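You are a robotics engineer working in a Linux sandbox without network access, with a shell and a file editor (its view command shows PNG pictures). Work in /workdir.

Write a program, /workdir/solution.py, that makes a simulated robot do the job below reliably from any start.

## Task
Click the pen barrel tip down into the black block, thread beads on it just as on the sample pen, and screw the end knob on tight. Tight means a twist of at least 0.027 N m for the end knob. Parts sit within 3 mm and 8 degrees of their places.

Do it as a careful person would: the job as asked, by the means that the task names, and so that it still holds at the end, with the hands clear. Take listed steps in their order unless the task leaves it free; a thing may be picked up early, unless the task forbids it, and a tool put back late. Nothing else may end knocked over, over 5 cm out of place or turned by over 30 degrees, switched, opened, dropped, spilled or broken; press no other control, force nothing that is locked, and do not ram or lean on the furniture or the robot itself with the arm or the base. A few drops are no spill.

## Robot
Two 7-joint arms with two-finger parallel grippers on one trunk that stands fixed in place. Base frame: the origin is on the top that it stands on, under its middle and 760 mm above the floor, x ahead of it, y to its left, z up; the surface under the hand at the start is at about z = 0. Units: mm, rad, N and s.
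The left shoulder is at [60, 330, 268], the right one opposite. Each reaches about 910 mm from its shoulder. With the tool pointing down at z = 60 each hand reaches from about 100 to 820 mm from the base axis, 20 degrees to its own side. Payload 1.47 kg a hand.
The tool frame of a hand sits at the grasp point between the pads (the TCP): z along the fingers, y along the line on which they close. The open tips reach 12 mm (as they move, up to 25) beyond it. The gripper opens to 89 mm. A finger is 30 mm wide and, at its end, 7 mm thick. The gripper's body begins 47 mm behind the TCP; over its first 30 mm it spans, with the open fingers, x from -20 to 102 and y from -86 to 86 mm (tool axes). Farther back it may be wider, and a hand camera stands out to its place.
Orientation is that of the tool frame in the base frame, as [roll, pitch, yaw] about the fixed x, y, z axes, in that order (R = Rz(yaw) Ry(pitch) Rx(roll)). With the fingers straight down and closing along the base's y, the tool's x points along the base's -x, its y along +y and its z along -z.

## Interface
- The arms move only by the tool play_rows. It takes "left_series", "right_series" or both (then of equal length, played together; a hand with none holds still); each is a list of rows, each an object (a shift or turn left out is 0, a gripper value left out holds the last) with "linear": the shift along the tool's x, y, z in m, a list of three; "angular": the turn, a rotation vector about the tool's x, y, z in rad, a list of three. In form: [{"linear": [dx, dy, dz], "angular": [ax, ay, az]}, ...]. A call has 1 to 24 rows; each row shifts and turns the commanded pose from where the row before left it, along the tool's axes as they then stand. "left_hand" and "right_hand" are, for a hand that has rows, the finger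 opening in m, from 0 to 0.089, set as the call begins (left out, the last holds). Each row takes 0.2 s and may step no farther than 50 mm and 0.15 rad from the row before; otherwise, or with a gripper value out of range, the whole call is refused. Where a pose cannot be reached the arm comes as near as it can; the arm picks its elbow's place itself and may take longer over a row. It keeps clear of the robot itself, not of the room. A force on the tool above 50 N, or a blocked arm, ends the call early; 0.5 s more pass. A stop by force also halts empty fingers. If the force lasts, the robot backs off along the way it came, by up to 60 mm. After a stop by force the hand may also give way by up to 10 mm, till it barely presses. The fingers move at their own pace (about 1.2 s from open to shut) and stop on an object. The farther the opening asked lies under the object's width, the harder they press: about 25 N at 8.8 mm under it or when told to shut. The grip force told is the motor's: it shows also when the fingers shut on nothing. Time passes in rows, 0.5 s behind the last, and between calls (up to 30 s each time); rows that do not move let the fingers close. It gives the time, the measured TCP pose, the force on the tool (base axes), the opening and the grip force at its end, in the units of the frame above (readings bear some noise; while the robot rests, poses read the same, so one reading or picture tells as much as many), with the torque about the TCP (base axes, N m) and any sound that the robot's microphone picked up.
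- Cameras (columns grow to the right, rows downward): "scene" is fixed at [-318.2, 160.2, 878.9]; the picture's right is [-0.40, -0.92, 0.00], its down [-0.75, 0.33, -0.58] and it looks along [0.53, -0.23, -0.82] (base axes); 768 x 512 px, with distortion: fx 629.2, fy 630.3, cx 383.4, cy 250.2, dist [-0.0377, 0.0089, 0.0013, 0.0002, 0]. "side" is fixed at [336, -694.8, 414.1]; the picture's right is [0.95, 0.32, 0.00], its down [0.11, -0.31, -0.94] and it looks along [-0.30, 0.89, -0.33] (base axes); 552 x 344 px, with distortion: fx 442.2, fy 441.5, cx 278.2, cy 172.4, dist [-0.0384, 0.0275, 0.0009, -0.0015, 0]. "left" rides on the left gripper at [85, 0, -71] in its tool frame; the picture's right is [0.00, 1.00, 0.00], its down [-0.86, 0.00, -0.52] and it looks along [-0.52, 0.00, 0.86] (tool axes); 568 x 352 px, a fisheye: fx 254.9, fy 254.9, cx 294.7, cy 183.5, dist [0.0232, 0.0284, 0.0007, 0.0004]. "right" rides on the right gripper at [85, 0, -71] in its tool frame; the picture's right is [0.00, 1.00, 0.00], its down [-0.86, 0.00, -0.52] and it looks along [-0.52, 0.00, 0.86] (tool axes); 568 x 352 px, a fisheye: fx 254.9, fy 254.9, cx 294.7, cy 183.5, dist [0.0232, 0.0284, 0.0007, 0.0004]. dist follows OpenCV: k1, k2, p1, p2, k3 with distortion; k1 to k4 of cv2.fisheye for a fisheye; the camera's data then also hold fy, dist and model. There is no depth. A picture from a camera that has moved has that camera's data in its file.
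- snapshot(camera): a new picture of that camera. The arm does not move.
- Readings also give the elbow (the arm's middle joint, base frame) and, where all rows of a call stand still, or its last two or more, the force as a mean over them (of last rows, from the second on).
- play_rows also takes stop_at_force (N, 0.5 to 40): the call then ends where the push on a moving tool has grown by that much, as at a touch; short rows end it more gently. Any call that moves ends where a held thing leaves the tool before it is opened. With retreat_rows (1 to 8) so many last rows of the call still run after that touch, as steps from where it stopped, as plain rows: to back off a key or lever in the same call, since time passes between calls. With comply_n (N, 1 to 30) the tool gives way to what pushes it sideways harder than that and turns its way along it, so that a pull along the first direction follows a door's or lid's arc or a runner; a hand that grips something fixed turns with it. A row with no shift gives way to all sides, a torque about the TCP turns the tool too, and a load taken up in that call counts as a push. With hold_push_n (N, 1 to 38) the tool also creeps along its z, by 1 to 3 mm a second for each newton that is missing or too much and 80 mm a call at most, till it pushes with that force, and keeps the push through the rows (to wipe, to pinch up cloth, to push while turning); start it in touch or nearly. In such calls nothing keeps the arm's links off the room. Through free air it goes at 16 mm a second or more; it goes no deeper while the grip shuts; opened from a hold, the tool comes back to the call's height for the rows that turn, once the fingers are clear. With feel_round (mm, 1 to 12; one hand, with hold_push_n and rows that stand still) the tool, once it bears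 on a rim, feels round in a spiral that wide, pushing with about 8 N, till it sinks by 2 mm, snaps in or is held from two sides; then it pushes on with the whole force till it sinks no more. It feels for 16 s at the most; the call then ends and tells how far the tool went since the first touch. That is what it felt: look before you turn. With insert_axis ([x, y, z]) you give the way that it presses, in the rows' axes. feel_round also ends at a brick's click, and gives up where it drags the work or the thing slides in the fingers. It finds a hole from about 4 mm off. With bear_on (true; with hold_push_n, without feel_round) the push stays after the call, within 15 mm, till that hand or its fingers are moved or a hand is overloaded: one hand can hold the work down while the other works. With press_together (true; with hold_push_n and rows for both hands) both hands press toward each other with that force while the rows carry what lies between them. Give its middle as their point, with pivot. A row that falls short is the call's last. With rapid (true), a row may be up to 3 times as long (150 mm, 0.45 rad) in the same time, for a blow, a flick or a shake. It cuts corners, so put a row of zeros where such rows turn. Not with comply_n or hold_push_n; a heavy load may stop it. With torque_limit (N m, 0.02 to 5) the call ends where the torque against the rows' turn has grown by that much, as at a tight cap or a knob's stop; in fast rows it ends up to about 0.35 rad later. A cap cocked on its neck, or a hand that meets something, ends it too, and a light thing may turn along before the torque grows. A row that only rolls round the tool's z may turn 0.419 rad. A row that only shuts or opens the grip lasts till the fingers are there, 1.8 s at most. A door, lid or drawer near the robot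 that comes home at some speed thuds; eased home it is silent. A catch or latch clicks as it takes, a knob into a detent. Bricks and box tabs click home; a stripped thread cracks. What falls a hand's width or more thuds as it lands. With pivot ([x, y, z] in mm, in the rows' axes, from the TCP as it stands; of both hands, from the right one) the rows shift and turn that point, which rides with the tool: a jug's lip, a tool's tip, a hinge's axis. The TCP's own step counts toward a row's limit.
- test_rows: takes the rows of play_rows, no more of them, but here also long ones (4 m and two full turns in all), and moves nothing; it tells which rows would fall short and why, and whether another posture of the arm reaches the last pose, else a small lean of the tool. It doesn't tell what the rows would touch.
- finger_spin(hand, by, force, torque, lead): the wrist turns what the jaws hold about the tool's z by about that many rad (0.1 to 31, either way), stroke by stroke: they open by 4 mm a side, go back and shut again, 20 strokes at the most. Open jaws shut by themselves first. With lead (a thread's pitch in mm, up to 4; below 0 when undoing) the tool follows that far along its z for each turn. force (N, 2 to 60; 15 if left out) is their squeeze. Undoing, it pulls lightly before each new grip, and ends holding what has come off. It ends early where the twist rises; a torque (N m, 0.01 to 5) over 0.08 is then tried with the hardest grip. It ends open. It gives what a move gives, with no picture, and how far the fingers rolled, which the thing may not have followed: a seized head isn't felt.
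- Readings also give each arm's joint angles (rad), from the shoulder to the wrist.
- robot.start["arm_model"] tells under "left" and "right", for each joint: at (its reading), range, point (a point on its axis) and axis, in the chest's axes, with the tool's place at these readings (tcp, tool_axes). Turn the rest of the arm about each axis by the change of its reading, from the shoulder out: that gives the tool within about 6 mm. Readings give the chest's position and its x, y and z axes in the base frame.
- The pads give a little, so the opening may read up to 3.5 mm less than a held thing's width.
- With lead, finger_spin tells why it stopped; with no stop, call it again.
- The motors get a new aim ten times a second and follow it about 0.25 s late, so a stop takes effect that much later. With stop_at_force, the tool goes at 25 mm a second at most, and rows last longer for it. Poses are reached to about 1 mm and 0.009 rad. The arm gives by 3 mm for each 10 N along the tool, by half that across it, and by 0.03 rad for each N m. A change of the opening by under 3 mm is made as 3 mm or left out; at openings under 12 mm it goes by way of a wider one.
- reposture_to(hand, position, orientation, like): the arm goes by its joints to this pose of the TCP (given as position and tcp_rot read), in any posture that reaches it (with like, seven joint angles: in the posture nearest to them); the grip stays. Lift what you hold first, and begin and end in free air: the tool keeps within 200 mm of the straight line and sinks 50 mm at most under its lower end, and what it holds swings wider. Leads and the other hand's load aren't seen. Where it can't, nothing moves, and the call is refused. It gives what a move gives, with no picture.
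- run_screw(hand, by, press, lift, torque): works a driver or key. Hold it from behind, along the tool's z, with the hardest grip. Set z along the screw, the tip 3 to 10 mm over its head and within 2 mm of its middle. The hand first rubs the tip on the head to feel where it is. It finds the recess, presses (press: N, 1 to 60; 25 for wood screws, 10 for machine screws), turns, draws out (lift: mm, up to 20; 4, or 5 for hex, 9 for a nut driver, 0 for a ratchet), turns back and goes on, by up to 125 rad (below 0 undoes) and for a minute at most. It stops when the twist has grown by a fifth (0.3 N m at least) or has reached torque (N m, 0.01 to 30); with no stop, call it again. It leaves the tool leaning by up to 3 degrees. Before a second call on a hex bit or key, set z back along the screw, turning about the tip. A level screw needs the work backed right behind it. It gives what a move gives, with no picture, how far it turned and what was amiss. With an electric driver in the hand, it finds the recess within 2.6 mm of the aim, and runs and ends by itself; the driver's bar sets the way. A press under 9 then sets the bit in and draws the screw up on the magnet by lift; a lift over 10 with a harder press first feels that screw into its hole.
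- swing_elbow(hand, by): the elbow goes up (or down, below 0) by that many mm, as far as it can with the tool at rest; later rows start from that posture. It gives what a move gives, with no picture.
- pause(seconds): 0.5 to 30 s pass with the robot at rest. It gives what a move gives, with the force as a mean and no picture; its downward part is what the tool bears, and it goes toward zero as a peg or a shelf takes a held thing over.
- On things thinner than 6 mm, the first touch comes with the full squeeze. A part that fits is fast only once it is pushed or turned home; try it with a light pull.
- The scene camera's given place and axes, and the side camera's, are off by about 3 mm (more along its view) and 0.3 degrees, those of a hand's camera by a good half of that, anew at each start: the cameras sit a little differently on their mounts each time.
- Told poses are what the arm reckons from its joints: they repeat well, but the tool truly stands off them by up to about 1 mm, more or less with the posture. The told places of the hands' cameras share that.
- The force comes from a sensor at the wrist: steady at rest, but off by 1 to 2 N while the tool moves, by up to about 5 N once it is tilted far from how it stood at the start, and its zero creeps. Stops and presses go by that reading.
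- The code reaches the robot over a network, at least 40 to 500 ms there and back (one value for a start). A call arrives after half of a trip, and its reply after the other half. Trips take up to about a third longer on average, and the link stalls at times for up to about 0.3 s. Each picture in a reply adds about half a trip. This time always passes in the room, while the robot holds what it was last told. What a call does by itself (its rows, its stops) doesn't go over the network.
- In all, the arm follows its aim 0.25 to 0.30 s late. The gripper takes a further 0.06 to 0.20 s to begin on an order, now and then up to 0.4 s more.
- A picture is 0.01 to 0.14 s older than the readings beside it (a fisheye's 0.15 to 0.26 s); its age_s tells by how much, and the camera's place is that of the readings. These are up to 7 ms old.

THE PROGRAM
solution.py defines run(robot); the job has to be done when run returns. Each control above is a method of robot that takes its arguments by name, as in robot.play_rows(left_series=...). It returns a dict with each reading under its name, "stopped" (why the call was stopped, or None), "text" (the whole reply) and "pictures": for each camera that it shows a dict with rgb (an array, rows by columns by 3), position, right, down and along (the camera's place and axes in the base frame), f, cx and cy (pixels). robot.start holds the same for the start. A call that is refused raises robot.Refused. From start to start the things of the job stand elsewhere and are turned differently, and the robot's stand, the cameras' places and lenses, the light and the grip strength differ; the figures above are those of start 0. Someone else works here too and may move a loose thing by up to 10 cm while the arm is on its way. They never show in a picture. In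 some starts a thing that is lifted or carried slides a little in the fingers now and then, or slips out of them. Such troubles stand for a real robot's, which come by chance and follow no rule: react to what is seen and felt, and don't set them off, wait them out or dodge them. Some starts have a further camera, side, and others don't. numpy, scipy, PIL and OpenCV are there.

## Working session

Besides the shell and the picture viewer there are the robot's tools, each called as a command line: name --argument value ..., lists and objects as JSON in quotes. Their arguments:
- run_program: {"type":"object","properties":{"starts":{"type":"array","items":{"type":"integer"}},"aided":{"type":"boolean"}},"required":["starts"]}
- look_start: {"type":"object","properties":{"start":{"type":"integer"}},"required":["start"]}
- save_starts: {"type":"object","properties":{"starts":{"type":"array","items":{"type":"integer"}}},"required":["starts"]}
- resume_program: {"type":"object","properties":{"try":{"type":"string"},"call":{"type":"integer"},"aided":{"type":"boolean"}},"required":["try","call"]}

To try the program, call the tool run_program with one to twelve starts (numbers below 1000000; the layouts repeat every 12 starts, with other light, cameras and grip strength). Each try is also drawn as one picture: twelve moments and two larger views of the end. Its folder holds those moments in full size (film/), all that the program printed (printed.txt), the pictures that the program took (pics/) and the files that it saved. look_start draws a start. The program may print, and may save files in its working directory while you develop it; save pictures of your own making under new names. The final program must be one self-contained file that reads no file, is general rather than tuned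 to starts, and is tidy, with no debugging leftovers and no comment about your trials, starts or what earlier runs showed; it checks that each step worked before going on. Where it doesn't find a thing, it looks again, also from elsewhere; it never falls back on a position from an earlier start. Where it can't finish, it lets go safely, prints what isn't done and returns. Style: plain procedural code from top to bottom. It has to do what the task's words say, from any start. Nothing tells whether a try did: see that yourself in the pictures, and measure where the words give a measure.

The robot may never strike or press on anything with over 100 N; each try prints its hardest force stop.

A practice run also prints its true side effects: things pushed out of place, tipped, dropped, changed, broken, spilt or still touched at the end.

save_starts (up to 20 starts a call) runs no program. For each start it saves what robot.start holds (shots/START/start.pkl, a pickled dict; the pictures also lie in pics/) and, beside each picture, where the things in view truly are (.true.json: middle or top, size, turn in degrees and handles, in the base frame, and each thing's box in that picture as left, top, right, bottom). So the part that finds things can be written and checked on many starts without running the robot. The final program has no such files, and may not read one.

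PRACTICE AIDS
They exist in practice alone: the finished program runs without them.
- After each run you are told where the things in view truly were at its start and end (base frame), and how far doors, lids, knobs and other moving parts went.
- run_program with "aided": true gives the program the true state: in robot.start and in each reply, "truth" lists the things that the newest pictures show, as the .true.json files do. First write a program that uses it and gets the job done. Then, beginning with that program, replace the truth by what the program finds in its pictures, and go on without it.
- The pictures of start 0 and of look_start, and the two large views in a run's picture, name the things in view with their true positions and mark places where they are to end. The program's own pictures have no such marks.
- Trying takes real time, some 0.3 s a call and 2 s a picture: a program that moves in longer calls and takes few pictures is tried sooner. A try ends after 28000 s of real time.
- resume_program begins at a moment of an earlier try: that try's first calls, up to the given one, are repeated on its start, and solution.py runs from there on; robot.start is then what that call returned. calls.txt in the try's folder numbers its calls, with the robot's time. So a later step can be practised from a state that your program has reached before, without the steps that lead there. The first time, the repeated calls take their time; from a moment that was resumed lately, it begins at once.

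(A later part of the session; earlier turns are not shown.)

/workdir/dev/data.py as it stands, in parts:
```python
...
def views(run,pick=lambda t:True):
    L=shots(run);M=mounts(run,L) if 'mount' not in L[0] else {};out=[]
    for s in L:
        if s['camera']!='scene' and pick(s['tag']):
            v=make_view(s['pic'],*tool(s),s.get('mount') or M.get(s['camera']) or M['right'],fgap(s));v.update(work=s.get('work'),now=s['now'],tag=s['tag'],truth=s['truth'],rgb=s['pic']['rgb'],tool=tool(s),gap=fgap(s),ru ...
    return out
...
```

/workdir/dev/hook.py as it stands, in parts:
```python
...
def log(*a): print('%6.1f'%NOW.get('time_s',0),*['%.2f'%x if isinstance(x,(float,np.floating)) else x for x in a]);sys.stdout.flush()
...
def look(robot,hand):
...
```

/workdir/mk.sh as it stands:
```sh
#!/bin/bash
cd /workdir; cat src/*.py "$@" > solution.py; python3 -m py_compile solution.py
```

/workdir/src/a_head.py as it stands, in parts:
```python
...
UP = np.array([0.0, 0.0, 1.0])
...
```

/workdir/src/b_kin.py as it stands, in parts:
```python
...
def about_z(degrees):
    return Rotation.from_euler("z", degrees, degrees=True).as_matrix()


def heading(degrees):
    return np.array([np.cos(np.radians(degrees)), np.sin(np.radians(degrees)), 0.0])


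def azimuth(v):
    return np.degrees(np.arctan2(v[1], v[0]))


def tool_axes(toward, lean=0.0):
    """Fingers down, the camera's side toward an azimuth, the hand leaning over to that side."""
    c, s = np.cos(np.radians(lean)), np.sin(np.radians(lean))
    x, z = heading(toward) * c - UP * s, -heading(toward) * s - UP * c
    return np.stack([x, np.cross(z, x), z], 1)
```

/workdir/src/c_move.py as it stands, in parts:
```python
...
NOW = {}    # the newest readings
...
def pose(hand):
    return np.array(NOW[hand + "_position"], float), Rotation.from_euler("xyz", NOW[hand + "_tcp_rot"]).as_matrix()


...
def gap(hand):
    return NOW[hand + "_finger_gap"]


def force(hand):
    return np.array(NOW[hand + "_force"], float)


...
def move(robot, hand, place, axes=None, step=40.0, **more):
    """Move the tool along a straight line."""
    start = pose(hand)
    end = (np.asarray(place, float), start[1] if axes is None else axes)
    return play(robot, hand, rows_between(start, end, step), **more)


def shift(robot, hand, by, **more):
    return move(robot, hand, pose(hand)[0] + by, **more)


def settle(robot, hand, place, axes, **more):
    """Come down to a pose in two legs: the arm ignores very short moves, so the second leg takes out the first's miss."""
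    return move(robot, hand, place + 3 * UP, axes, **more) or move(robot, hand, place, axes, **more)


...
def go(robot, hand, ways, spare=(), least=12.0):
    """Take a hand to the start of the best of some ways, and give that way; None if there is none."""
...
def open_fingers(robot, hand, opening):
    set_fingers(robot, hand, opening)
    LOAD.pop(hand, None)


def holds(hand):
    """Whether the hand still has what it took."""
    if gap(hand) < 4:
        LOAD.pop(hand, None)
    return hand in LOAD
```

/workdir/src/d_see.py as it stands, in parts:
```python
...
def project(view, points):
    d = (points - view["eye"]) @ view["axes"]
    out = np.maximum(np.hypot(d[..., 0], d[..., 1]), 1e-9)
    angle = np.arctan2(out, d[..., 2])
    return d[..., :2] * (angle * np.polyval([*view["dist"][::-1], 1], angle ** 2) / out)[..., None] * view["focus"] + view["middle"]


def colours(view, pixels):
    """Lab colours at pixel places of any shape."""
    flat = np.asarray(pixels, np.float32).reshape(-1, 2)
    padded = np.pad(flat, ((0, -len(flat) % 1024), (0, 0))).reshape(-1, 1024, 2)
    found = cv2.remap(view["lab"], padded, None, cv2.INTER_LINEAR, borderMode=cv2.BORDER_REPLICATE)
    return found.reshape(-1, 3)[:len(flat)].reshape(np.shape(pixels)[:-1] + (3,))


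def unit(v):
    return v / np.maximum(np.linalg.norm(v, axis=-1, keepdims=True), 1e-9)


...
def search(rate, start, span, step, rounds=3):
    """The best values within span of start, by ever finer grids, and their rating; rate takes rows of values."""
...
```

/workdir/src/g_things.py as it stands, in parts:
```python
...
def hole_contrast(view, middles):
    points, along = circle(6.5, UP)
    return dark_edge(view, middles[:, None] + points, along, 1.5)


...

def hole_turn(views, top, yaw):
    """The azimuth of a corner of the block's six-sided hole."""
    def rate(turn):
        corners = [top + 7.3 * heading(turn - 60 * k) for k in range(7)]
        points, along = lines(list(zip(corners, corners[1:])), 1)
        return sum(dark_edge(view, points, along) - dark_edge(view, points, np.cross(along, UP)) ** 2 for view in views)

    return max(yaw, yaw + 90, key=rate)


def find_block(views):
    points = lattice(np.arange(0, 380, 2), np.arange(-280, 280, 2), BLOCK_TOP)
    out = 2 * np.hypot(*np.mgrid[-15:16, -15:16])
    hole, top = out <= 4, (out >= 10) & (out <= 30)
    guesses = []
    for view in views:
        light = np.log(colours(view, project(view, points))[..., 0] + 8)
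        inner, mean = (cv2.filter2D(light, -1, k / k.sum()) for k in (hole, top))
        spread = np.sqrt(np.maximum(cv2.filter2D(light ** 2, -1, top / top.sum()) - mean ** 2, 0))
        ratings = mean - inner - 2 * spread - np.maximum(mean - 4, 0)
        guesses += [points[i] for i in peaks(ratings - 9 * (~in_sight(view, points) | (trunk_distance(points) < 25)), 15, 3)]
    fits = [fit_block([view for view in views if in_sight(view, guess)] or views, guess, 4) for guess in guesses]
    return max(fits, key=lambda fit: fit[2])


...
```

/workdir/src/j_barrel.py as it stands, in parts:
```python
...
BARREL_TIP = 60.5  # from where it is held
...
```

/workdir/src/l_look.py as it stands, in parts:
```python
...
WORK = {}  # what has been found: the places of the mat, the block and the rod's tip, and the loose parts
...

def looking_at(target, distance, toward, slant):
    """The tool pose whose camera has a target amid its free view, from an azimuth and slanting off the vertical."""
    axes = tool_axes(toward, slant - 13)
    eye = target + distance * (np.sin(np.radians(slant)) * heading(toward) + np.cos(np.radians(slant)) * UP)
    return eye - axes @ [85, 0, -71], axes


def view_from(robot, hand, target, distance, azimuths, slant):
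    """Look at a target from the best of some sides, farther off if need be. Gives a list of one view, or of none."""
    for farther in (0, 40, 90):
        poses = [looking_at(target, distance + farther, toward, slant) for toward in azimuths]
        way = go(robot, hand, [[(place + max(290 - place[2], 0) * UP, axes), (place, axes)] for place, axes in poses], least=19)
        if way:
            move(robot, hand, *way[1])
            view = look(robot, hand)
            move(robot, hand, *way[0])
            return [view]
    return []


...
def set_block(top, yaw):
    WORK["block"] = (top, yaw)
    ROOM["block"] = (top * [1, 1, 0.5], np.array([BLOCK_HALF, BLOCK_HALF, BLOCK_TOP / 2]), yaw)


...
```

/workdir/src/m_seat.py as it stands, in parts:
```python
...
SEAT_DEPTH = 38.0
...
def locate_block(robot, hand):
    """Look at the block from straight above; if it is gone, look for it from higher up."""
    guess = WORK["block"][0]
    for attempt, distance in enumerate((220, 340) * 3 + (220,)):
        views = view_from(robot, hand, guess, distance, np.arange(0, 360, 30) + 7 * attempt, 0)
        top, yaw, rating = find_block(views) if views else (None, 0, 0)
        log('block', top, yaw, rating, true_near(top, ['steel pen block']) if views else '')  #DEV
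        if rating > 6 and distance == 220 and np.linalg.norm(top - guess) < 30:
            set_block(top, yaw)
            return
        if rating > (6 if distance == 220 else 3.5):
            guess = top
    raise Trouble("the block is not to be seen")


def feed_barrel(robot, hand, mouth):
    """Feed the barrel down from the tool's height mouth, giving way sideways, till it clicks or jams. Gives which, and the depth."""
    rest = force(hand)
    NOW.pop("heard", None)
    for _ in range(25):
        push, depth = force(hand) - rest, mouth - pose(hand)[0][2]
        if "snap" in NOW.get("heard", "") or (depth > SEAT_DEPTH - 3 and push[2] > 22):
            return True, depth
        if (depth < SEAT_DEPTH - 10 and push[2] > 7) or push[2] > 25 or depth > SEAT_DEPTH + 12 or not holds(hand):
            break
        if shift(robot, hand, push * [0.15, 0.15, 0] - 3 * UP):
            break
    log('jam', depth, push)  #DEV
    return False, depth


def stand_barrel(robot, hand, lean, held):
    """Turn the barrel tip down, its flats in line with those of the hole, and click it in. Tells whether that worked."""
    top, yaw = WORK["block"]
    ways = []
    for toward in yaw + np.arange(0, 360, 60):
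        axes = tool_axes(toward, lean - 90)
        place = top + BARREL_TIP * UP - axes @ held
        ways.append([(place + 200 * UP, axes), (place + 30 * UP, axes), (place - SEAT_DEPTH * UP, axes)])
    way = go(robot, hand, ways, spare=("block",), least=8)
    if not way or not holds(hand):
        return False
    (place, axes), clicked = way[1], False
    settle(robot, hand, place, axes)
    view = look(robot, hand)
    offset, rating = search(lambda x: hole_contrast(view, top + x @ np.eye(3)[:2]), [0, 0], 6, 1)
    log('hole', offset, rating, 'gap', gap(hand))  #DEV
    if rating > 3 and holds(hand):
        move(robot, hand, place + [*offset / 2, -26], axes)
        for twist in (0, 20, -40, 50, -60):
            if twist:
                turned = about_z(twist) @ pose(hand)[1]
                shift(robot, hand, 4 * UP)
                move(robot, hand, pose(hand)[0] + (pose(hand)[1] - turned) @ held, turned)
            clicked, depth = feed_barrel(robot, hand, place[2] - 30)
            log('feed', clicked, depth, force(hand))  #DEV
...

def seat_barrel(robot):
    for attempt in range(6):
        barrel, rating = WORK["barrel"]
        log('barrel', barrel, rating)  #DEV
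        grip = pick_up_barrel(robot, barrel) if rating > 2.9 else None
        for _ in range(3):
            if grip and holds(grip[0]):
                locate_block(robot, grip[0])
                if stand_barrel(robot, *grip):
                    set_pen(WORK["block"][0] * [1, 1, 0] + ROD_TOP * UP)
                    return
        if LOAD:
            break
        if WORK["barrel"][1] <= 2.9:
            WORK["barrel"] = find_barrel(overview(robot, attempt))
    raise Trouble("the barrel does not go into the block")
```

```bash
cd /workdir; python3 - <<'E'
s=open('src/g_things.py').read()
a=s.index('def hole_turn');b=s.index('def find_block')
s=s[:a]+'''def hole_corner(view, top, yaw):
    """The azimuth of a corner of the six-sided hole, which points at one of the block's sides."""
    angles = np.arange(0, 360, 5)
    rim = top + np.multiply.outer(np.arange(5.5, 8.1, 0.5), [heading(yaw + angle) for angle in angles])
    light = colours(view, project(view, rim))[..., 0].mean(0)
    return yaw if light @ np.cos(np.radians(6 * angles)) < 0 else yaw + 90


'''+s[b:]
open('src/g_things.py','w').write(s)
s=open('src/l_look.py').read()
s=s.replace('''def looking_at(target, distance, toward, slant):''','''def looking_at(target, distance, toward, slant, aside):''')
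s=s.replace('''    return eye - axes @ [85, 0, -71], axes''','''    return eye - axes @ [85, aside, -71], axes''')
s=s.replace('def view_from(robot, hand, target, distance, azimuths, slant):','def view_from(robot, hand, target, distance, azimuths, slant, aside=0):')
s=s.replace('toward, slant) for toward in azimuths]','toward, slant, aside) for toward in azimuths]')
open('src/l_look.py','w').write(s)
s=open('src/m_seat.py').read()
s=s.replace('''"""Look at the block from straight above; if it is gone, look for it from higher up."""''','''"""Look down at the block, past the held barrel; if it is gone, look for it from higher up."""''')
s=s.replace("np.arange(0, 360, 30) + 7 * attempt, 0)","np.arange(0, 360, 30) + 7 * attempt, 0, 55)")
s=s.replace('''            set_block(top, yaw)
            return
''','''            set_block(top, hole_corner(views[0], top, yaw))
            return
''')
a=s.index('def feed_barrel');b=s.index('def seat_barrel')
s=s[:a]+'''def feed_barrel(robot, hand, mouth):
    """Feed the barrel down from the tool's height mouth, giving way sideways, till it clicks or jams. Gives which, and the depth."""
    rest = force(hand)
    NOW.pop("heard", None)
    for _ in range(30):
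        push, depth = force(hand) - rest, mouth - pose(hand)[0][2]
        if "snap" in NOW.get("heard", ""):
            return True, depth
        if push[2] > np.interp(depth, [10, 14, 23, 26], [6, 14, 14, 26]) or depth > SEAT_DEPTH + 12 or not holds(hand):
            break
        if shift(robot, hand, push * [0.15, 0.15, 0] - 2.5 * UP):
            break
    log('jam', depth, push)  #DEV
    return depth > SEAT_DEPTH - 3 and push[2] > 26, depth


def stand_barrel(robot, hand, lean, held):
    """Turn the barrel tip down, its corners in line with those of the hole, and click it in. Tells whether that worked."""
    top, corner = WORK["block"]
    by_corners = gap(hand) > 12
    ways = []
    for toward in corner + 30 * by_corners + np.arange(0, 360, 60):
        stops = [(200, 0), (30, 0), (-16, -24), (-SEAT_DEPTH, -24), (-SEAT_DEPTH, 24)]
        turned = [(rise, tool_axes(toward + twist, lean - 90)) for rise, twist in stops]
        ways.append([(top + (BARREL_TIP + rise) * UP - axes @ held, axes) for rise, axes in turned])
    way = go(robot, hand, ways, spare=("block",), least=8) or go(robot, hand, [way[:2] for way in ways], least=8)
    if not way or not holds(hand):
        return False
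    (place, axes), clicked = way[1], False
    settle(robot, hand, place, axes)
    view = look(robot, hand)
    offset, rating = search(lambda x: hole_contrast(view, top + x @ np.eye(3)[:2]), [0, 0], 6, 1)
    log('hole', offset, rating, 'gap', gap(hand), 'az', azimuth(axes[:, 2]), corner)  #DEV
    if rating > 3 and holds(hand) and by_corners == (gap(hand) > 12):
        move(robot, hand, place + [*offset / 2, -26], axes)
        for twist in (0, 12, -12, 24, -24):
            if twist:
                shift(robot, hand, 6 * UP)
                turned = about_z(twist) @ axes
                move(robot, hand, pose(hand)[0] + (pose(hand)[1] - turned) @ held, turned)
            clicked, depth = feed_barrel(robot, hand, place[2] - 30)
            log('feed', clicked, depth, force(hand))  #DEV
            if clicked or not 12 < depth < 25 or not holds(hand):
                break
    if clicked:
        shift(robot, hand, -4 * UP, stop_at_force=12)
    if clicked or not holds(hand):
        open_fingers(robot, hand, 30)
        shift(robot, hand, -60 * unit(pose(hand)[1][:, 2] * [1, 1, 0]))
    shift(robot, hand, (way[0][0][2] - pose(hand)[0][2]) * UP)
    return clicked


'''+s[b:]
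open('src/m_seat.py','w').write(s)
E
./mk.sh dev/hook.py; cat > lg.sh <<'E'
#!/bin/bash
# lg.sh run-number [pattern]
for d in /workdir/runs/$1_start*; do echo "== $d"; grep -v ' shot \| go [a-z]* score\|   want\|   extra' $d/log.txt | grep -E "${2:-.}" | cut -c1-${3:-200}; done
E
chmod +x lg.sh
```

```text
(no output)
```

run_program --starts '[132,134]' --aided true

```text
start 132: the program ran to its end; ended at 896 s after 591 calls; force stops 0; side effects: none; picture: runs/027_start132/film.png
truly, at the start (base frame, mm): steel pen block middle [164.0, 2.0, 24.0], turned -104.0 degrees; round bead middle [79.0, 159.0, 12.0], turned -94.0 degrees; spacer bead middle [42.0, 246.0, 9.0], turned -94.0 degrees; round bead middle [125.0, 198.0, 12.0], turned -94.0 degrees; spacer bead middle [33.0, 121.0, 9.0], turned -94.0 degrees; round bead middle [85.0, 243.0, 12.0], turned -94.0 degrees; spacer bead middle [122.0, 156.0, 9.0], turned -94.0 degrees; round bead middle [39.0, 204.0, 12.0], turned -94.0 degrees; spacer bead middle [76.0, 117.0, 9.0], turned -94.0 degrees; round bead middle [118.0, 114.0, 12.0], turned -94.0 degrees; pen barrel middle [93.0, -114.0, 20.0], turned -144.0 degrees; end knob middle [82.0, 201.0, 13.0], turned -94.0 degrees; rubber stamp middle [480.0, 550.0, 39.0], turned -80.0 degrees; beaded pen middle [481.0, 70.0, 13.0], turned -108.0 degrees; gem painting kit middle [417.0, 11.0, 10.0], turned -90.0 degrees; order card middle [270.0, 610.0, 0.0], turned -86.0 degrees
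truly, at the end (base frame, mm): steel pen block middle [164.0, 2.0, 24.0], turned -104.0 degrees; round bead middle [163.0, 2.0, 103.0], turned -98.0 degrees; spacer bead middle [42.0, 246.0, 9.0], turned -94.0 degrees; round bead middle [163.0, 3.0, 120.0], turned 53.0 degrees; spacer bead middle [71.0, -8.0, 3.0], turned 118.0 degrees; round bead middle [162.0, 2.0, 136.0], turned -118.0 degrees; spacer bead middle [163.0, 2.0, 128.0], turned -101.0 degrees; round bead middle [39.0, 204.0, 12.0], turned -94.0 degrees; spacer bead middle [163.0, 2.0, 112.0], turned -146.0 degrees; round bead middle [118.0, 114.0, 12.0], turned -94.0 degrees; pen barrel middle [163.0, 2.0, 95.0], turned -163.0 degrees; end knob middle [82.0, 202.0, 13.0], turned -95.0 degrees; sample pen middle [202.0, 140.0, 100.0], turned -90.0 degrees; bead board middle [80.0, 180.0, 3.0], turned -94.0 degrees; sample stand middle [203.0, 140.0, 24.0], turned -90.0 degrees; rubber stamp middle [480.0, 550.0, 39.0], turned -80.0 degrees
truly, parts that move: flamingo pencil pouch flap turns from 0 (shut) to 40 (open) degrees: -0 at the start, -0 to -0 on the way, -0 at the end; mesh zip pouch flap turns from 0 (shut) to 40 (open) degrees: -0 at the start, -0 to -0 on the way, -0 at the end; flamingo pencil pouch zip slider slides from 0 (shut) to 209 (open) mm: 0 at the start, 0 to 0 on the way, 0 at the end; postal scale tare button slides from 0 (shut) to 2 (open) mm: -0 at the start, -0 to -0 on the way, -0 at the end; badge press lever turns from -80 (shut) to 6 (open) degrees: -80 at the start, -80 to -80 on the way, -80 at the end

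start 134: the program ran to its end; ended at 1123 s after 620 calls; force stops 0; side effects: none; picture: runs/027_start134/film.png
truly, at the start (base frame, mm): steel pen block middle [90.0, -77.0, 24.0], turned -90.0 degrees; round bead middle [22.0, 130.0, 12.0], turned -95.0 degrees; spacer bead middle [-13.0, 218.0, 9.0], turned -95.0 degrees; round bead middle [69.0, 168.0, 12.0], turned -95.0 degrees; spacer bead middle [-24.0, 92.0, 9.0], turned -95.0 degrees; round bead middle [30.0, 214.0, 12.0], turned -95.0 degrees; spacer bead middle [65.0, 126.0, 9.0], turned -95.0 degrees; round bead middle [-17.0, 176.0, 12.0], turned -95.0 degrees; spacer bead middle [19.0, 88.0, 9.0], turned -95.0 degrees; round bead middle [61.0, 84.0, 12.0], turned -95.0 degrees; pen barrel middle [79.0, -187.0, 20.0], turned -160.0 degrees; end knob middle [26.0, 172.0, 13.0], turned -95.0 degrees; beaded pen middle [431.0, 20.0, 13.0], turned -108.0 degrees; rainbow slider bag middle [500.0, 0.0, 7.0], turned -90.0 degrees; blossom lanyard middle [484.0, 65.0, 6.0], turned -90.0 degrees; mesh gift bag middle [449.0, -7.0, 1.0], turned -90.0 degrees
truly, at the end (base frame, mm): steel pen block middle [90.0, -78.0, 24.0], turned -90.0 degrees; round bead middle [90.0, -77.0, 103.0], turned -130.0 degrees; spacer bead middle [91.0, -77.0, 112.0], turned 163.0 degrees; round bead middle [90.0, -77.0, 120.0], turned -125.0 degrees; spacer bead middle [90.0, -77.0, 144.0], turned 61.0 degrees; round bead middle [90.0, -77.0, 136.0], turned 49.0 degrees; spacer bead middle [90.0, -77.0, 128.0], turned -107.0 degrees; round bead middle [90.0, -77.0, 152.0], turned -128.0 degrees; spacer bead middle [90.0, -77.0, 161.0], turned -137.0 degrees; round bead middle [90.0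, -76.0, 169.0], turned -117.0 degrees; pen barrel middle [90.0, -77.0, 96.0], turned 150.0 degrees; end knob middle [90.0, -77.0, 183.0], turned -107.0 degrees; badge press lever middle [772.0, 630.0, 250.0], turned to -80.0 degrees (shut -80.0, open 6.0); rubber stamp middle [430.0, 500.0, 39.0], turned -80.0 degrees; ink pad middle [410.0, 630.0, 8.0], turned -90.0 degrees; filled resin mould middle [455.0, -500.0, 7.0], turned -90.0 degrees
truly, parts that move: badge press lever turns from -80 (shut) to 6 (open) degrees: -80 at the start, -80 to -80 on the way, -80 at the end; flamingo pencil pouch flap turns from 0 (shut) to 40 (open) degrees: -0 at the start, -0 to -0 on the way, -0 at the end; flamingo pencil pouch zip slider slides from 0 (shut) to 209 (open) mm: 0 at the start, 0 to 0 on the way, 0 at the end
```

```bash
cd /workdir; ./lg.sh 027
```

```text
== /workdir/runs/027_start132
  23.0 layout [202.5 140.    0. ] 2.95 [166.     1.75  48.  ] -13.75 5.49 [ 81.5  180.     6.    86.25] 3.73
  36.3 sample r76,-32,6 s76,18,72 r78,45,66 s80,5,16 r68,8,19 s79,6,18 r79,47,16 s77,21,71 r72,43,-29 k82,3,10
  64.0 mat [ 80.   180.     6.    85.62] 3.97
  64.0 barrel [  72.79 -128.48   19.5    35.47] 3.67
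  64.0 barrel choices [(15, 'left', 15), (10, 'left', 25), (-5, 'left', 35), (15, 'left', 5), (15, 'right', 15), (11, 'right', 25), (-5, 'right', 35), (-10, 'right', 5)]
  82.9 barrel near [  73.04 -128.23   19.5    35.22] 4.79 TRUE pen b [93.0, -114.0, 20.0] off [ 0.5  0.2 -0.5] tilt 90
  93.8 barrel held True 12.80
 101.7 block [163.5    2.25  48.  ] -15.00 7.70 TRUE steel [164.0, 2.0, 24.0] off [-0.5  0.2 24. ] tilt 0
 112.7 hole [-0.38 -0.5 ] 4.73 gap 11.20 az 135.00 -15.00
 122.5 block [162.25   1.    48.  ] -14.38 7.71 TRUE steel [164.0, 2.0, 24.0] off [-1.8 -1.  24. ] tilt 0
 127.3 hole [0.5 0.5] 4.59 gap 11.20 az 165.62 -14.38
 148.3 feed True 39.24 [ 1.1  1.1 11.6]
 176.8 rod True 180.80
 178.3 fetch round [ 78.23 159.68   6.  ] attempt 0
 182.9 near round [ 0.84 -0.07  0.  ] [2.08 1.86 1.27] [ 74. -29.   7.] misfit 0.21 TRUE round [79.0, 159.0, 12.0] off [ 0.1  0.6 -0.5] tilt 0
 191.8 grip 15.70 [ 2.11  0.   20.1 ] floor 0.20
 198.7 aim round [ 2.35  0.   20.1 ] 2.28 TRUE round [162.0, 1.0, 204.0] off [ 0.6  0.5 -0.7] tilt 1 tip [0.45 2.55 0.  ] 3.60
 205.8 thread round depth 30.10 of 30 15.70
 208.1 on? round 1.73 [ 80. -33.   5.] [ 76. -32.   6.] TRUE round [163.0, 3.0, 103.0] off [ 0.2  1.  -0.2] tilt 1
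 210.6 fetch spacer [ 75.33 117.89   6.  ] attempt 0
 214.4 near spacer [0.07 0.   0.  ] [1.99 2.36 1.51] [78. 17. 72.] misfit 0.11 TRUE space [76.0, 117.0, 9.0] off [-0.6  0.9 -0.2] tilt 0
 223.4 grip 12.80 [ 2.82 -0.   23.35] floor 0.10
 229.8 aim spacer [ 2.58 -0.06 23.35] 3.68 TRUE space [163.0, 4.0, 201.0] off [ 0.2 -0.1 -0.2] tilt 0 tip [ 0.2 -0.2  0. ] 2.95
 236.9 thread spacer depth 29.50 of 30 12.80
 239.4 on? spacer 3.76 [91. -2. 45.] [77. 19. 72.] TRUE space [163.0, 2.0, 112.0] off [-0.2  1.2 -1. ] tilt 0
 242.0 fetch round [124.33 198.33   6.  ] attempt 0
 242.0 go right NO WAY [10, 10, 10, 10, 9]
 242.0 go right NO WAY [15, 15, 15, 15, 15]
 242.0 go right NO WAY [14, 14, 14, 14, 14]
 242.0 bring out right (0, -9) [124.33 198.33   6.  ] [array([103.93, 178.17,   6.  ]), array([ 78.7 , 163.05,   6.  ]), array([ 88.07, 128.23,   6.  ])]
 246.5 go right NO WAY [15, 15, 15, 15, 15]
 269.5 mat [ 79.5  180.     6.    85.62] 4.03
 269.5 fetch round [124.28 197.78   6.  ] attempt 1
 269.5 go right NO WAY [12, 12, 12, 12, 11]
 269.5 go right NO WAY [13, 13, 13, 13, 13]
 269.5 go right NO WAY [10, 10, 10, 10, 9]
 269.5 bring out right (0, -9) [124.28 197.78   6.  ] [array([103.43, 178.17,   6.  ]), array([ 78.2 , 163.05,   6.  ]), array([ 87.57, 128.23,   6.  ])]
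 275.4 go right NO WAY [14, 14, 14, 14, 14]
 298.5 mat [ 79.5  179.5    6.    85.62] 4.03
 298.5 fetch round [124.28 197.72   6.  ] attempt 2
 298.5 go right NO WAY [9, 9, 9, 9, 9]
 298.5 go right NO WAY [13, 13, 13, 13, 13]
 298.5 go right NO WAY [12, 12, 12, 12, 12]
 298.5 bring out right (0, -9) [124.28 197.72   6.  ] [array([103.43, 177.67,   6.  ]), array([ 78.2 , 162.55,   6.  ]), array([ 87.57, 127.73,   6.  ])]
 304.2 go right NO WAY [13, 13, 13, 13, 13]
 331.7 mat [ 80.   180.     6.    85.62] 4.02
 331.7 fetch round [124.67 198.     6.  ] attempt 3
 331.7 go right NO WAY [10, 10, 10, 10, 9]
 331.7 go right NO WAY [17, 17, 17, 17, 16]
 331.7 go right NO WAY [13, 13, 13, 13, 13]
 331.7 bring out right (0, -9) [124.67 198.     6.  ] [array([103.93, 178.17,   6.  ]), array([ 78.7 , 163.05,   6.  ]), array([ 88.07, 128.23,   6.  ])]
 341.2 near round [ 0.15 -0.44  0.  ] [2.51 1.99 2.07] [80. 44. 66.] misfit 0.10 TRUE round [125.0, 198.0, 12.0] off [-0.2 -0.4 -0.5] tilt 0
 350.0 grip 16.00 [-8.89 -0.   20.6 ] floor 0.30
 389.1 mat [ 79.5  179.5    6.    85.62] 4.09
 389.1 fetch round [ 79.07 162.73   6.  ] attempt 4
 393.7 near round [ 0.   -0.14  0.  ] [2.46 1.89 1.97] [81. 46. 70.] misfit 0.24 TRUE round [79.0, 163.0, 12.0] off [ 0.1 -0.4 -0.5] tilt 0
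 402.3 grip 16.00 [ 2.77  0.   20.5 ] floor 0.10
 411.6 aim round [ 2.23 -0.06 20.5 ] 2.59 TRUE round [163.0, 4.0, 205.0] off [-0.2  0.2 -0.1] tilt 0 tip [-0.25 -0.05  0.  ] 3.37
 418.7 thread round depth 30.20 of 30 16.00
 421.2 on? round 2.21 [82. 43. 61.] [78. 45. 66.] TRUE round [163.0, 3.0, 120.0] off [ 0.1  0.1 -0.7] tilt 0
 423.8 fetch spacer [ 32.38 120.61   6.  ] attempt 0
 428.4 near spacer [0.57 0.92 0.  ] [1.11 0.94 0.55] [75.  4. 16.] misfit 1.46 TRUE space [33.0, 121.0, 9.0] off [-0.   0.5 -0.2] tilt 0
 454.1 mat [ 79.5  180.     6.    85.62] 4.13
 454.1 fetch spacer [ 32.1  120.84   6.  ] attempt 1
 459.2 near spacer [ 0.5  -0.14  0.  ] [2.82 3.29 1.71] [93.  0.  2.] misfit 1.02 TRUE space [33.0, 121.0, 9.0] off [-0.4 -0.3 -0.2] tilt 0
 468.1 grip 12.20 [ 2.47 -0.   23.45] floor 0.00
 497.6 mat [ 80.   180.5    6.    85.62] 3.93
 497.6 fetch spacer [121.33 156.72   6.  ] attempt 0
 503.0 near spacer [ 0.35 -0.57  0.  ] [2.9  3.23 1.81] [91.  0.  2.] misfit 0.95 TRUE space [122.0, 156.0, 9.0] off [-0.3  0.2 -0.2] tilt 0
 512.0 grip 12.80 [ 2.82 -0.   23.55] floor -0.10
 519.0 aim spacer [ 2.32 -0.12 23.55] 3.42 TRUE space [163.0, 4.0, 202.0] off [-0.9  0.1 -0.2] tilt 0 tip [-0.25 -0.6   0.  ] 3.31
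 526.1 thread spacer depth 30.10 of 30 12.20
 528.5 on? spacer 3.39 [92.  1.  1.] [81.  6. 17.] TRUE space [163.0, 2.0, 128.0] off [-0.6  0.7 -0.5] tilt 0
 531.0 fetch round [ 84.84 243.5    6.  ] attempt 0
 531.0 go right NO WAY [-29, -29, -30, -30, -30]
 531.0 go right NO WAY [-22, -22, -22, -22, -22]
 531.0 go right NO WAY [-30, -30, -30, -30, -30]
 531.0 go right NO WAY [-29, -29, -30, -30, -30]
 531.0 go right NO WAY [-22, -22, -22, -22, -22]
 531.0 go right NO WAY [-30, -30, -30, -30, -30]
 531.0 bring out right (28, 12.5) [ 84.84 243.5    6.  ] [array([117.19, 194.7 ,   6.  ]), array([ 78.7 , 163.55,   6.  ]), array([102.63, 161.72,   6.  ])]
 548.6 near round [-0.07  0.71  0.  ] [2.01 0.98 1.26] [67.  5. 14.] misfit 0.33 TRUE round [85.0, 243.0, 12.0] off [-0.2  1.2 -0.5] tilt 0
 554.5 no floor [ 1.75 -6.24  3.88]
 580.0 mat [ 80.   180.     6.    85.62] 4.03
 580.0 fetch round [ 85.   242.88   6.  ] attempt 1
 580.0 go right NO WAY [-30, -30, -30, -30, -30]
 580.0 go right NO WAY [-21, -21, -21, -21, -21]
 580.0 go right NO WAY [-27, -27, -27, -27, -27]
 580.0 go right NO WAY [-30, -30, -30, -30, -30]
 580.0 go right NO WAY [-21, -21, -21, -21, -21]
 580.0 go right NO WAY [-27, -27, -27, -27, -27]
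 618.7 mat [ 80.   179.5    6.    85.62] 3.98
 618.7 fetch round [ 85.11 242.61   6.  ] attempt 2
 618.7 go right NO WAY [-31, -31, -31, -31, -31]
 618.7 go right NO WAY [-22, -22, -22, -22, -22]
 618.7 go right NO WAY [-34, -34, -34, -34, -34]
 618.7 go right NO WAY [-31, -31, -31, -31, -31]
 618.7 go right NO WAY [-22, -22, -22, -22, -22]
 618.7 go right NO WAY [-34, -34, -34, -34, -34]
 618.7 bring out right (28, 12.5) [ 85.11 242.61   6.  ] [array([ 81.3 , 196.45,   6.  ]), array([117.19, 193.7 ,   6.  ]), array([ 56.07, 181.33,   6.  ])]
 640.3 near round [ 0.57 -0.07  0.  ] [1.76 0.97 1.38] [67.  4. 15.] misfit 0.31 TRUE round [85.0, 243.0, 12.0] off [ 0.7 -0.5 -0.5] tilt 0
 649.5 grip 15.70 [11.71  0.   21.77] floor 0.28
 685.2 mat [ 80.   180.     6.    85.62] 4.02
 685.2 fetch round [ 72.89 177.11   6.  ] attempt 3
 685.2 go right NO WAY [4, 4, 4, 4, 4]
 690.8 near round [-0.44 -1.1   0.  ] [1.66 1.14 1.19] [69.  3. 12.] misfit 0.48 TRUE round [73.0, 177.0, 12.0] off [-0.6 -1.  -0.5] tilt 180
 699.4 grip 15.70 [-8.7  0.  20.1] floor 0.40
 708.4 aim round [-9.22  0.   20.1 ] 1.60 TRUE round [162.0, 3.0, 204.0] off [ 0.1 -0.1  0.2] tilt 179 tip [0.5 0.1 0. ] 3.56
 716.3 thread round depth 29.90 of 30 15.70
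 719.6 on? round 2.45 [75.  5. 14.] [68.  8. 20.] TRUE round [162.0, 2.0, 136.0] off [ 0.3  0.7 -0.2] tilt 180
 722.1 fetch spacer [188.85 101.69   0.  ] attempt 0
 722.1 go right NO WAY [-2, -2, -2, -2, -2]
 722.1 go right NO WAY [-4, -4, -4, -4, -4]
 722.1 go right NO WAY [0, 0, 0, 0, 0]
 722.1 go right NO WAY [-2, -2, -2, -2, -2]
 722.1 go right NO WAY [-4, -4, -4, -4, -4]
 722.1 go right NO WAY [0, 0, 0, 0, 0]
 756.2 mat [ 80.   180.5    6.    85.62] 4.02
 780.0 mat [ 80.   180.     6.    85.62] 4.06
 806.7 mat [ 80.   179.5    6.    85.62] 4.05
 806.7 fetch spacer [187.77 101.57   0.  ] attempt 3
 806.7 go right NO WAY [-2, -2, -2, -2, -2]
 806.7 go right NO WAY [-3, -3, -3, -3, -3]
 806.7 go right NO WAY [1, 1, 1, 1, 1]
 806.7 go right NO WAY [-2, -2, -2, -2, -2]
 806.7 go right NO WAY [-3, -3, -3, -3, -3]
 806.7 go right NO WAY [1, 1, 1, 1, 1]
 843.1 mat [ 79.5  180.     6.    85.62] 4.06
 866.6 mat [ 80.   180.     6.    85.62] 4.13
 866.6 fetch spacer [ 30.88 258.13   6.  ] attempt 5
 866.6 go right NO WAY [-38, -38, -38, -38, -38]
 866.6 go right NO WAY [-39, -39, -39, -39, -39]
 866.6 go right NO WAY [-38, -38, -38, -38, -38]
 866.6 go right NO WAY [-39, -39, -39, -39, -39]
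 895.4 mat [ 80.   179.5    6.    85.62] 4.06
Not done: the next part (spacer) cannot be found or taken
== /workdir/runs/027_start134
  25.8 layout [152.  90.   0.] 3.52 [ 94.75 -76.75  48.  ] -3.12 4.08 [ 23.5 152.    6.   85. ] 4.12
  42.0 sample r77,-31,10 s78,21,72 r79,47,68 s80,4,20 r68,7,22 s80,5,17 r79,48,21 s78,20,72 r73,43,-24 k82,3,10
  68.7 mat [ 23.5 151.    6.   85. ] 4.27
  68.7 barrel [  54.44 -195.26   19.5    19.68] 4.07
  68.7 barrel choices [(15, 'left', 15), (15, 'left', 25), (11, 'left', 35), (15, 'left', 5), (-75, 'right', 15), (-20, 'right', 25), (-3, 'right', 35), (-137, 'right', 5)]
  89.0 barrel near [  55.19 -194.51   19.5    19.43] 4.99 TRUE pen b [79.0, -187.0, 20.0] off [-0.2  0.8 -0.5] tilt 90
 101.4 barrel held True 12.90
 108.8 block [ 89.   -77.25  48.  ] -0.62 7.90 TRUE steel [90.0, -77.0, 24.0] off [-1.  -0.2 24. ] tilt 0
 121.7 hole [-0.62  0.25] 5.65 gap 12.20 az 149.38 -0.62
 146.1 feed True 37.24 [ 1.1  1.1 11.7]
 178.5 rod True 181.50
 180.1 fetch round [ 21.39 130.11   6.  ] attempt 0
 184.7 near round [0.14 0.   0.  ] [3.12 2.97 1.84] [ 76. -15.   8.] misfit 0.85 TRUE round [22.0, 130.0, 12.0] off [-0.5  0.1 -0.5] tilt 0
 194.9 grip 15.00 [ 2.09  0.   20.3 ] floor 0.30
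 202.8 aim round [ 3.29 -0.18 20.3 ] 3.25 TRUE round [90.0, -78.0, 204.0] off [0.4 0.8 1.1] tilt 0 tip [1.55 0.5  0.  ] 2.80
 210.9 thread round depth 30.30 of 30 15.00
 213.6 on? round 1.78 [ 82. -30.   6.] [ 77. -32.  10.] TRUE round [90.0, -78.0, 103.0] off [-0.5  0.8  0.5] tilt 0
 216.7 fetch spacer [-13.89 217.51   6.  ] attempt 0
 224.7 near spacer [-0.21  1.13  0.  ] [1.63 2.12 1.57] [77. 18. 72.] misfit 0.18 TRUE space [-13.0, 218.0, 9.0] off [-1.1  0.6 -0.2] tilt 0
 235.2 grip 12.90 [ 2.87 -0.   23.05] floor 0.40
 243.9 aim spacer [ 2.02 -0.06 23.05] 3.66 TRUE space [89.0, -76.0, 201.0] off [-0.  -0.8  0.9] tilt 0 tip [-0.55 -1.1   0.  ] 2.83
 252.1 thread spacer depth 30.20 of 30 12.90
 255.0 on? spacer 2.92 [91. -1. 29.] [78. 22. 72.] TRUE space [91.0, -77.0, 112.0] off [-0.5  0.1 -0.2] tilt 0
 258.1 fetch round [ 67.96 168.22   6.  ] attempt 0
 262.9 near round [0.62 0.41 0.  ] [2.83 2.29 1.78] [81. 43. 62.] misfit 0.41 TRUE round [69.0, 168.0, 12.0] off [-0.4  0.6 -0.5] tilt 0
 273.4 grip 15.60 [ 2.55 -0.   20.7 ] floor 0.10
 281.6 aim round [ 2.79 -0.   20.7 ] 2.76 TRUE round [91.0, -78.0, 205.0] off [-0.8  0.3 -0.6] tilt 0 tip [0.45 0.95 0.  ] 2.92
 289.7 thread round depth 30.00 of 30 15.60
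 292.4 on? round 1.83 [83. 37. 54.] [79. 47. 69.] TRUE round [90.0, -78.0, 120.0] off [0.  1.4 0. ] tilt 0
 295.7 fetch spacer [-25.17  92.44   6.  ] attempt 0
 295.7 go right NO WAY [-13, -13, -14, -15, -16]
 295.7 go right NO WAY [-5, -6, -6, -6, -7]
 295.7 go right NO WAY [-6, -8, -11, -11, -12]
 295.7 bring out right (12, 11) [-25.17  92.44   6.  ] [array([ -3.37, 119.22,   6.  ]), array([-25.8 , 138.25,   6.  ]), array([ 32.49, 116.08,   6.  ])]
 306.5 near spacer [ 0.07 -0.83  0.  ] [1.09 1.29 0.67] [77.  3. 14.] misfit 0.64 TRUE space [-24.0, 92.0, 9.0] off [-1.1 -0.4 -0.2] tilt 0
 316.8 grip 11.90 [ 9.98 -0.   24.18] floor 0.33
 358.2 mat [ 23.5 151.5   6.   85. ] 4.24
 358.2 fetch spacer [ 64.83 127.05   6.  ] attempt 1
 363.6 near spacer [-0.28 -0.56  0.  ] [2.76 3.09 1.71] [93.  1.  4.] misfit 1.07 TRUE space [65.0, 126.0, 9.0] off [-0.4  0.5 -0.2] tilt 0
 374.2 grip 11.90 [ 2.52  0.   23.05] floor 0.30
 382.0 aim spacer [ 3.25  0.   23.05] 3.22 TRUE space [91.0, -77.0, 202.0] off [-0.2 -0.2  0.2] tilt 0 tip [ 0.15 -0.25  0.  ] 2.90
 390.0 thread spacer depth 30.90 of 30 11.90
 392.7 on? spacer 3.01 [92.  2.  6.] [81.  5. 21.] TRUE space [90.0, -77.0, 128.0] off [-0.3  0.7  0.2] tilt 0
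 395.8 fetch round [ 29.08 214.5    6.  ] attempt 0
 395.8 go right NO WAY [9, 9, 9, 9, 9]
 395.8 go right NO WAY [16, 16, 16, 16, 16]
 395.8 go right NO WAY [11, 11, 11, 11, 11]
 395.8 bring out right (12, 11) [ 29.08 214.5    6.  ] [array([  4.04, 204.4 ,   6.  ]), array([ 50.37, 183.28,   6.  ]), array([ 75.76, 198.12,   6.  ])]
 408.9 near round [0.48 0.48 0.  ] [2.2  1.86 1.67] [65.  4. 17.] misfit 0.36 TRUE round [30.0, 214.0, 12.0] off [-0.4  1.  -0.5] tilt 0
 419.5 grip 15.60 [10.16 -0.   21.32] floor 0.03
 455.8 mat [ 23.5 151.    6.   85. ] 4.28
 455.8 fetch round [  4.32 203.53   6.  ] attempt 1
 465.4 near round [ 0.   -0.28  0.  ] [2.24 1.53 1.85] [69.  4. 12.] misfit 0.56 TRUE round [5.0, 203.0, 12.0] off [-0.7  0.3 -0.5] tilt 0
 475.9 grip 16.00 [ 3.59 -0.   20.  ] floor 0.40
 486.2 aim round [ 3.94 -0.12 20.  ] 3.40 TRUE round [90.0, -78.0, 204.0] off [0.4 0.7 0.3] tilt 0 tip [-0.1  0.3  0. ] 2.89
 494.2 thread round depth 30.10 of 30 16.00
 497.0 on? round 2.47 [76.  3. 14.] [68.  8. 23.] TRUE round [90.0, -77.0, 136.0] off [0.2 0.6 0.5] tilt 0
 500.0 fetch spacer [-25.67 137.88   6.  ] attempt 0
 508.8 near spacer [-1.18  0.21  0.  ] [0.94 0.96 0.64] [84.  3. 15.] misfit 1.13 TRUE space [-25.0, 138.0, 9.0] off [-1.9  0.1 -0.2] tilt 0
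 519.2 grip 11.90 [ 2.54 -0.   23.35] floor 0.30
 532.9 aim spacer [ 1.14  0.   23.35] 3.40 TRUE space [89.0, -78.0, 202.0] off [-0.8  0.7  0.8] tilt 0 tip [-0.7   0.35  0.  ] 2.77
 538.0 thread spacer depth 1.50 of 30 11.90
 543.2 aim spacer [ 1.08 -0.06 23.35] 3.48 TRUE space [89.0, -77.0, 201.0] off [-0.1  0.6  0.2] tilt 0 tip [0.7  0.05 0.  ] 3.16
 548.5 thread spacer depth 2.80 of 30 11.90
 553.4 aim spacer [ 1.08 -0.06 23.35] 3.52 TRUE space [91.0, -77.0, 202.0] off [-1.   0.9  0.8] tilt 0 tip [0.  0.1 0. ] 2.91
 558.6 thread spacer depth 0.00 of 30 11.90
 563.5 aim spacer [ 1.08 -0.06 23.35] 3.36 TRUE space [91.0, -77.0, 201.0] off [-1.1  0.6  0.3] tilt 0 tip [ 0.35 -0.1   0.  ] 2.69
 568.7 thread spacer depth 2.40 of 30 11.90
 573.7 aim spacer [ 1.14  0.   23.35] 3.46 TRUE space [91.0, -77.0, 202.0] off [-0.1  0.4 -0.3] tilt 0 tip [0.  0.1 0. ] 2.75
 578.9 thread spacer depth 1.20 of 30 11.90
 583.8 aim spacer [ 1.08  0.   23.35] 3.41 TRUE space [91.0, -76.0, 202.0] off [-0.6 -0.   0.2] tilt 0 tip [0.  0.5 0. ] 2.68
 592.0 thread spacer depth 30.60 of 30 11.90
 595.0 on? spacer 2.77 [94.  1.  4.] [81.  6. 18.] TRUE space [90.0, -77.0, 144.0] off [0.2 1.  0.8] tilt 0
 598.0 fetch round [-17.1  175.72   6.  ] attempt 0
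 602.9 near round [-0.42  0.83  0.  ] [2.44 1.98 1.44] [77. 44. 16.] misfit 0.35 TRUE round [-17.0, 176.0, 12.0] off [-0.5  0.5 -0.5] tilt 0
 613.1 grip 15.60 [ 2.4 -0.  20.3] floor 0.30
 620.8 aim round [ 2.93 -0.3  20.3 ] 2.72 TRUE round [92.0, -76.0, 204.0] off [-0.4  0.3  1.1] tilt 1 tip [-0.05 -0.7   0.  ] 2.64
 629.1 thread round depth 30.70 of 30 15.60
 632.0 on? round 2.47 [84. 27. 12.] [80. 48. 21.] TRUE round [91.0, -77.0, 153.0] off [0.2 0.9 0. ] tilt 0
 635.1 fetch spacer [18.4  88.45  6.  ] attempt 0
 635.1 go right NO WAY [9, 8, 4, 4, 4]
 635.1 go right NO WAY [14, 14, 13, 13, 13]
 635.1 go right NO WAY [5, 4, 1, 0, 0]
 635.1 bring out right (12, 11) [18.4  88.45  6.  ] [array([ 20.54, 117.13,   6.  ]), array([ 56.4 , 113.99,   6.  ]), array([ -1.89, 136.16,   6.  ])]
 643.8 near spacer [ 0.55 -0.21  0.  ] [1.4  1.79 1.1 ] [75. 14. 69.] misfit 0.39 TRUE space [19.0, 88.0, 9.0] off [-0.1  0.2 -0.2] tilt 0
 654.1 grip 11.90 [10.4   0.   24.09] floor 0.33
 692.4 mat [ 23.5 151.    6.   85. ] 4.23
 692.4 fetch spacer [ 19.92 116.88   6.  ] attempt 1
 698.8 near spacer [-0.14  0.21  0.  ] [2.97 3.78 1.99] [85.  9. 69.] misfit 0.71 TRUE space [20.0, 117.0, 9.0] off [-0.2  0.1 -0.2] tilt 0
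 709.5 grip 12.90 [ 1.94  0.   23.45] floor 0.30
 717.2 aim spacer [ 1.94 -0.06 23.45] 3.56 TRUE space [92.0, -77.0, 202.0] off [-0.9  0.6 -0.1] tilt 0 tip [-0.4  0.1  0. ] 2.67
 724.8 thread spacer depth 22.30 of 21.50 12.90
 727.5 on? spacer 2.54 [92.  3. 18.] [78. 20. 73.] TRUE space [90.0, -77.0, 161.0] off [0.4 1.  0.2] tilt 0
 730.8 fetch round [60.83 84.66  6.  ] attempt 0
 730.8 go right NO WAY [9, 9, 9, 7, 6]
 730.8 go right NO WAY [13, 13, 13, 13, 13]
 730.8 go right NO WAY [8, 8, 8, 8, 8]
 730.8 bring out right (12, 11) [60.83 84.66  6.  ] [array([ 68.35, 112.95,   6.  ]), array([ 32.49, 116.08,   6.  ]), array([ 71.32, 146.82,   6.  ])]
 740.0 near round [-0.14  0.34  0.  ] [2.48 2.13 1.71] [ 71.  39. -27.] misfit 0.28 TRUE round [61.0, 84.0, 12.0] off [-0.3  1.  -0.5] tilt 0
 750.1 grip 16.00 [10.26  0.   21.41] floor 0.23
 788.9 mat [ 24.  151.5   6.   85. ] 4.25
 788.9 fetch round [ 33.22 116.28   6.  ] attempt 1
 795.1 near round [-0.28  0.14  0.  ] [2.89 2.4  1.75] [ 71.  34. -22.] misfit 0.47 TRUE round [33.0, 116.0, 12.0] off [-0.1  0.4 -0.5] tilt 0
 805.4 grip 15.30 [ 3.15 -0.   20.5 ] floor 0.10
 813.3 aim round [ 2.56 -0.18 20.5 ] 3.17 TRUE round [90.0, -76.0, 205.0] off [-1.  -0.3 -1.1] tilt 0 tip [-0.1  -0.15  0.  ] 2.68
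 818.9 thread round depth 3.20 of 16.00 15.30
 823.9 aim round [ 2.62 -0.18 20.5 ] 3.24 TRUE round [91.0, -77.0, 206.0] off [-1.2  0.2 -1.6] tilt 1 tip [0.65 0.   0.  ] 2.43
 829.3 thread round depth 2.80 of 16.00 15.30
 834.3 aim round [ 2.62 -0.18 20.5 ] 3.19 TRUE round [92.0, -77.0, 206.0] off [-1.5  0.4 -1. ] tilt 1 tip [0.05 0.45 0.  ] 2.84
 839.6 thread round depth 1.00 of 16.00 15.30
 844.5 aim round [ 2.62 -0.18 20.5 ] 3.11 TRUE round [93.0, -77.0, 206.0] off [-1.4  0.1 -1. ] tilt 0 tip [-0.05 -0.35  0.  ] 2.63
 851.9 thread round depth 15.20 of 16.00 15.30
 854.9 on? round 3.96 [86.  9. -2.] [ 73.  43. -24.] TRUE round [91.0, -77.0, 169.0] off [-0.5  1.2  0.5] tilt 0
 858.2 fetch knob [ 26.28 171.93   6.  ] attempt 0
 885.0 mat [ 23.5 151.    6.   85. ] 4.17
 885.0 fetch knob [ 25.64 171.77   6.  ] attempt 1
 890.0 near knob [-0.28  0.62  0.  ] [1.   1.27 1.97] [85.  2. 11.] misfit 0.17 TRUE end k [26.0, 172.0, 13.0] off [-0.6  0.4 -0.5] tilt 0
 900.6 grip 12.90 [-1.08  0.   19.4 ] floor 0.30
 908.8 aim knob [-0.05 -0.18 19.4 ] 2.61 TRUE end k [93.0, -76.0, 205.0] off [-0.5 -0.3 -0.2] tilt 0 tip [ 1.9  -3.25  0.  ] 1.70
 908.8 top bead [ -0.22   0.22 -12.  ] 3.87 tips [-0.37 -0.11  0.  ] [0.33 0.42 0.  ]
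 914.0 knob down [ 90.2 -76.7 207.3] TRUE end k [90.0, -77.0, 187.0] off [0.1 0.5 0.9] tilt 0
 943.8 spin 6.00 None [-0.05  0.12 -1.6 ] 15.53 [0.06, 0.07, -0.01]
 974.9 spin 6.00 None [ 0.55  0.62 -1.  ] 31.80 [0.11, 0.03, -0.01]
 997.2 spin 6.00 None [-1.25  0.32 -1.6 ] -132.30 [0.07, -0.02, 0.0]
1027.5 spin 6.00 None [ 0.05  0.22 -1.3 ] -116.48 [0.12, 0.04, 0.0]
1057.6 spin 6.00 None [ 0.15 -0.88 -1.1 ] -100.21 [0.07, 0.02, 0.0]
1087.8 spin 6.00 None [ 0.05 -0.08 -0.8 ] -84.28 [0.09, -0.01, -0.01]
1113.0 spin 1.48 the twist at the wrist rose to the torque asked for [-0.75  0.32 -0.6 ] 2.58 [0.1, 0.05, -0.01]
1114.3 knob end TRUE end k [90.0, -77.0, 183.0] off [0.2 0.5 0.3] tilt 0
```

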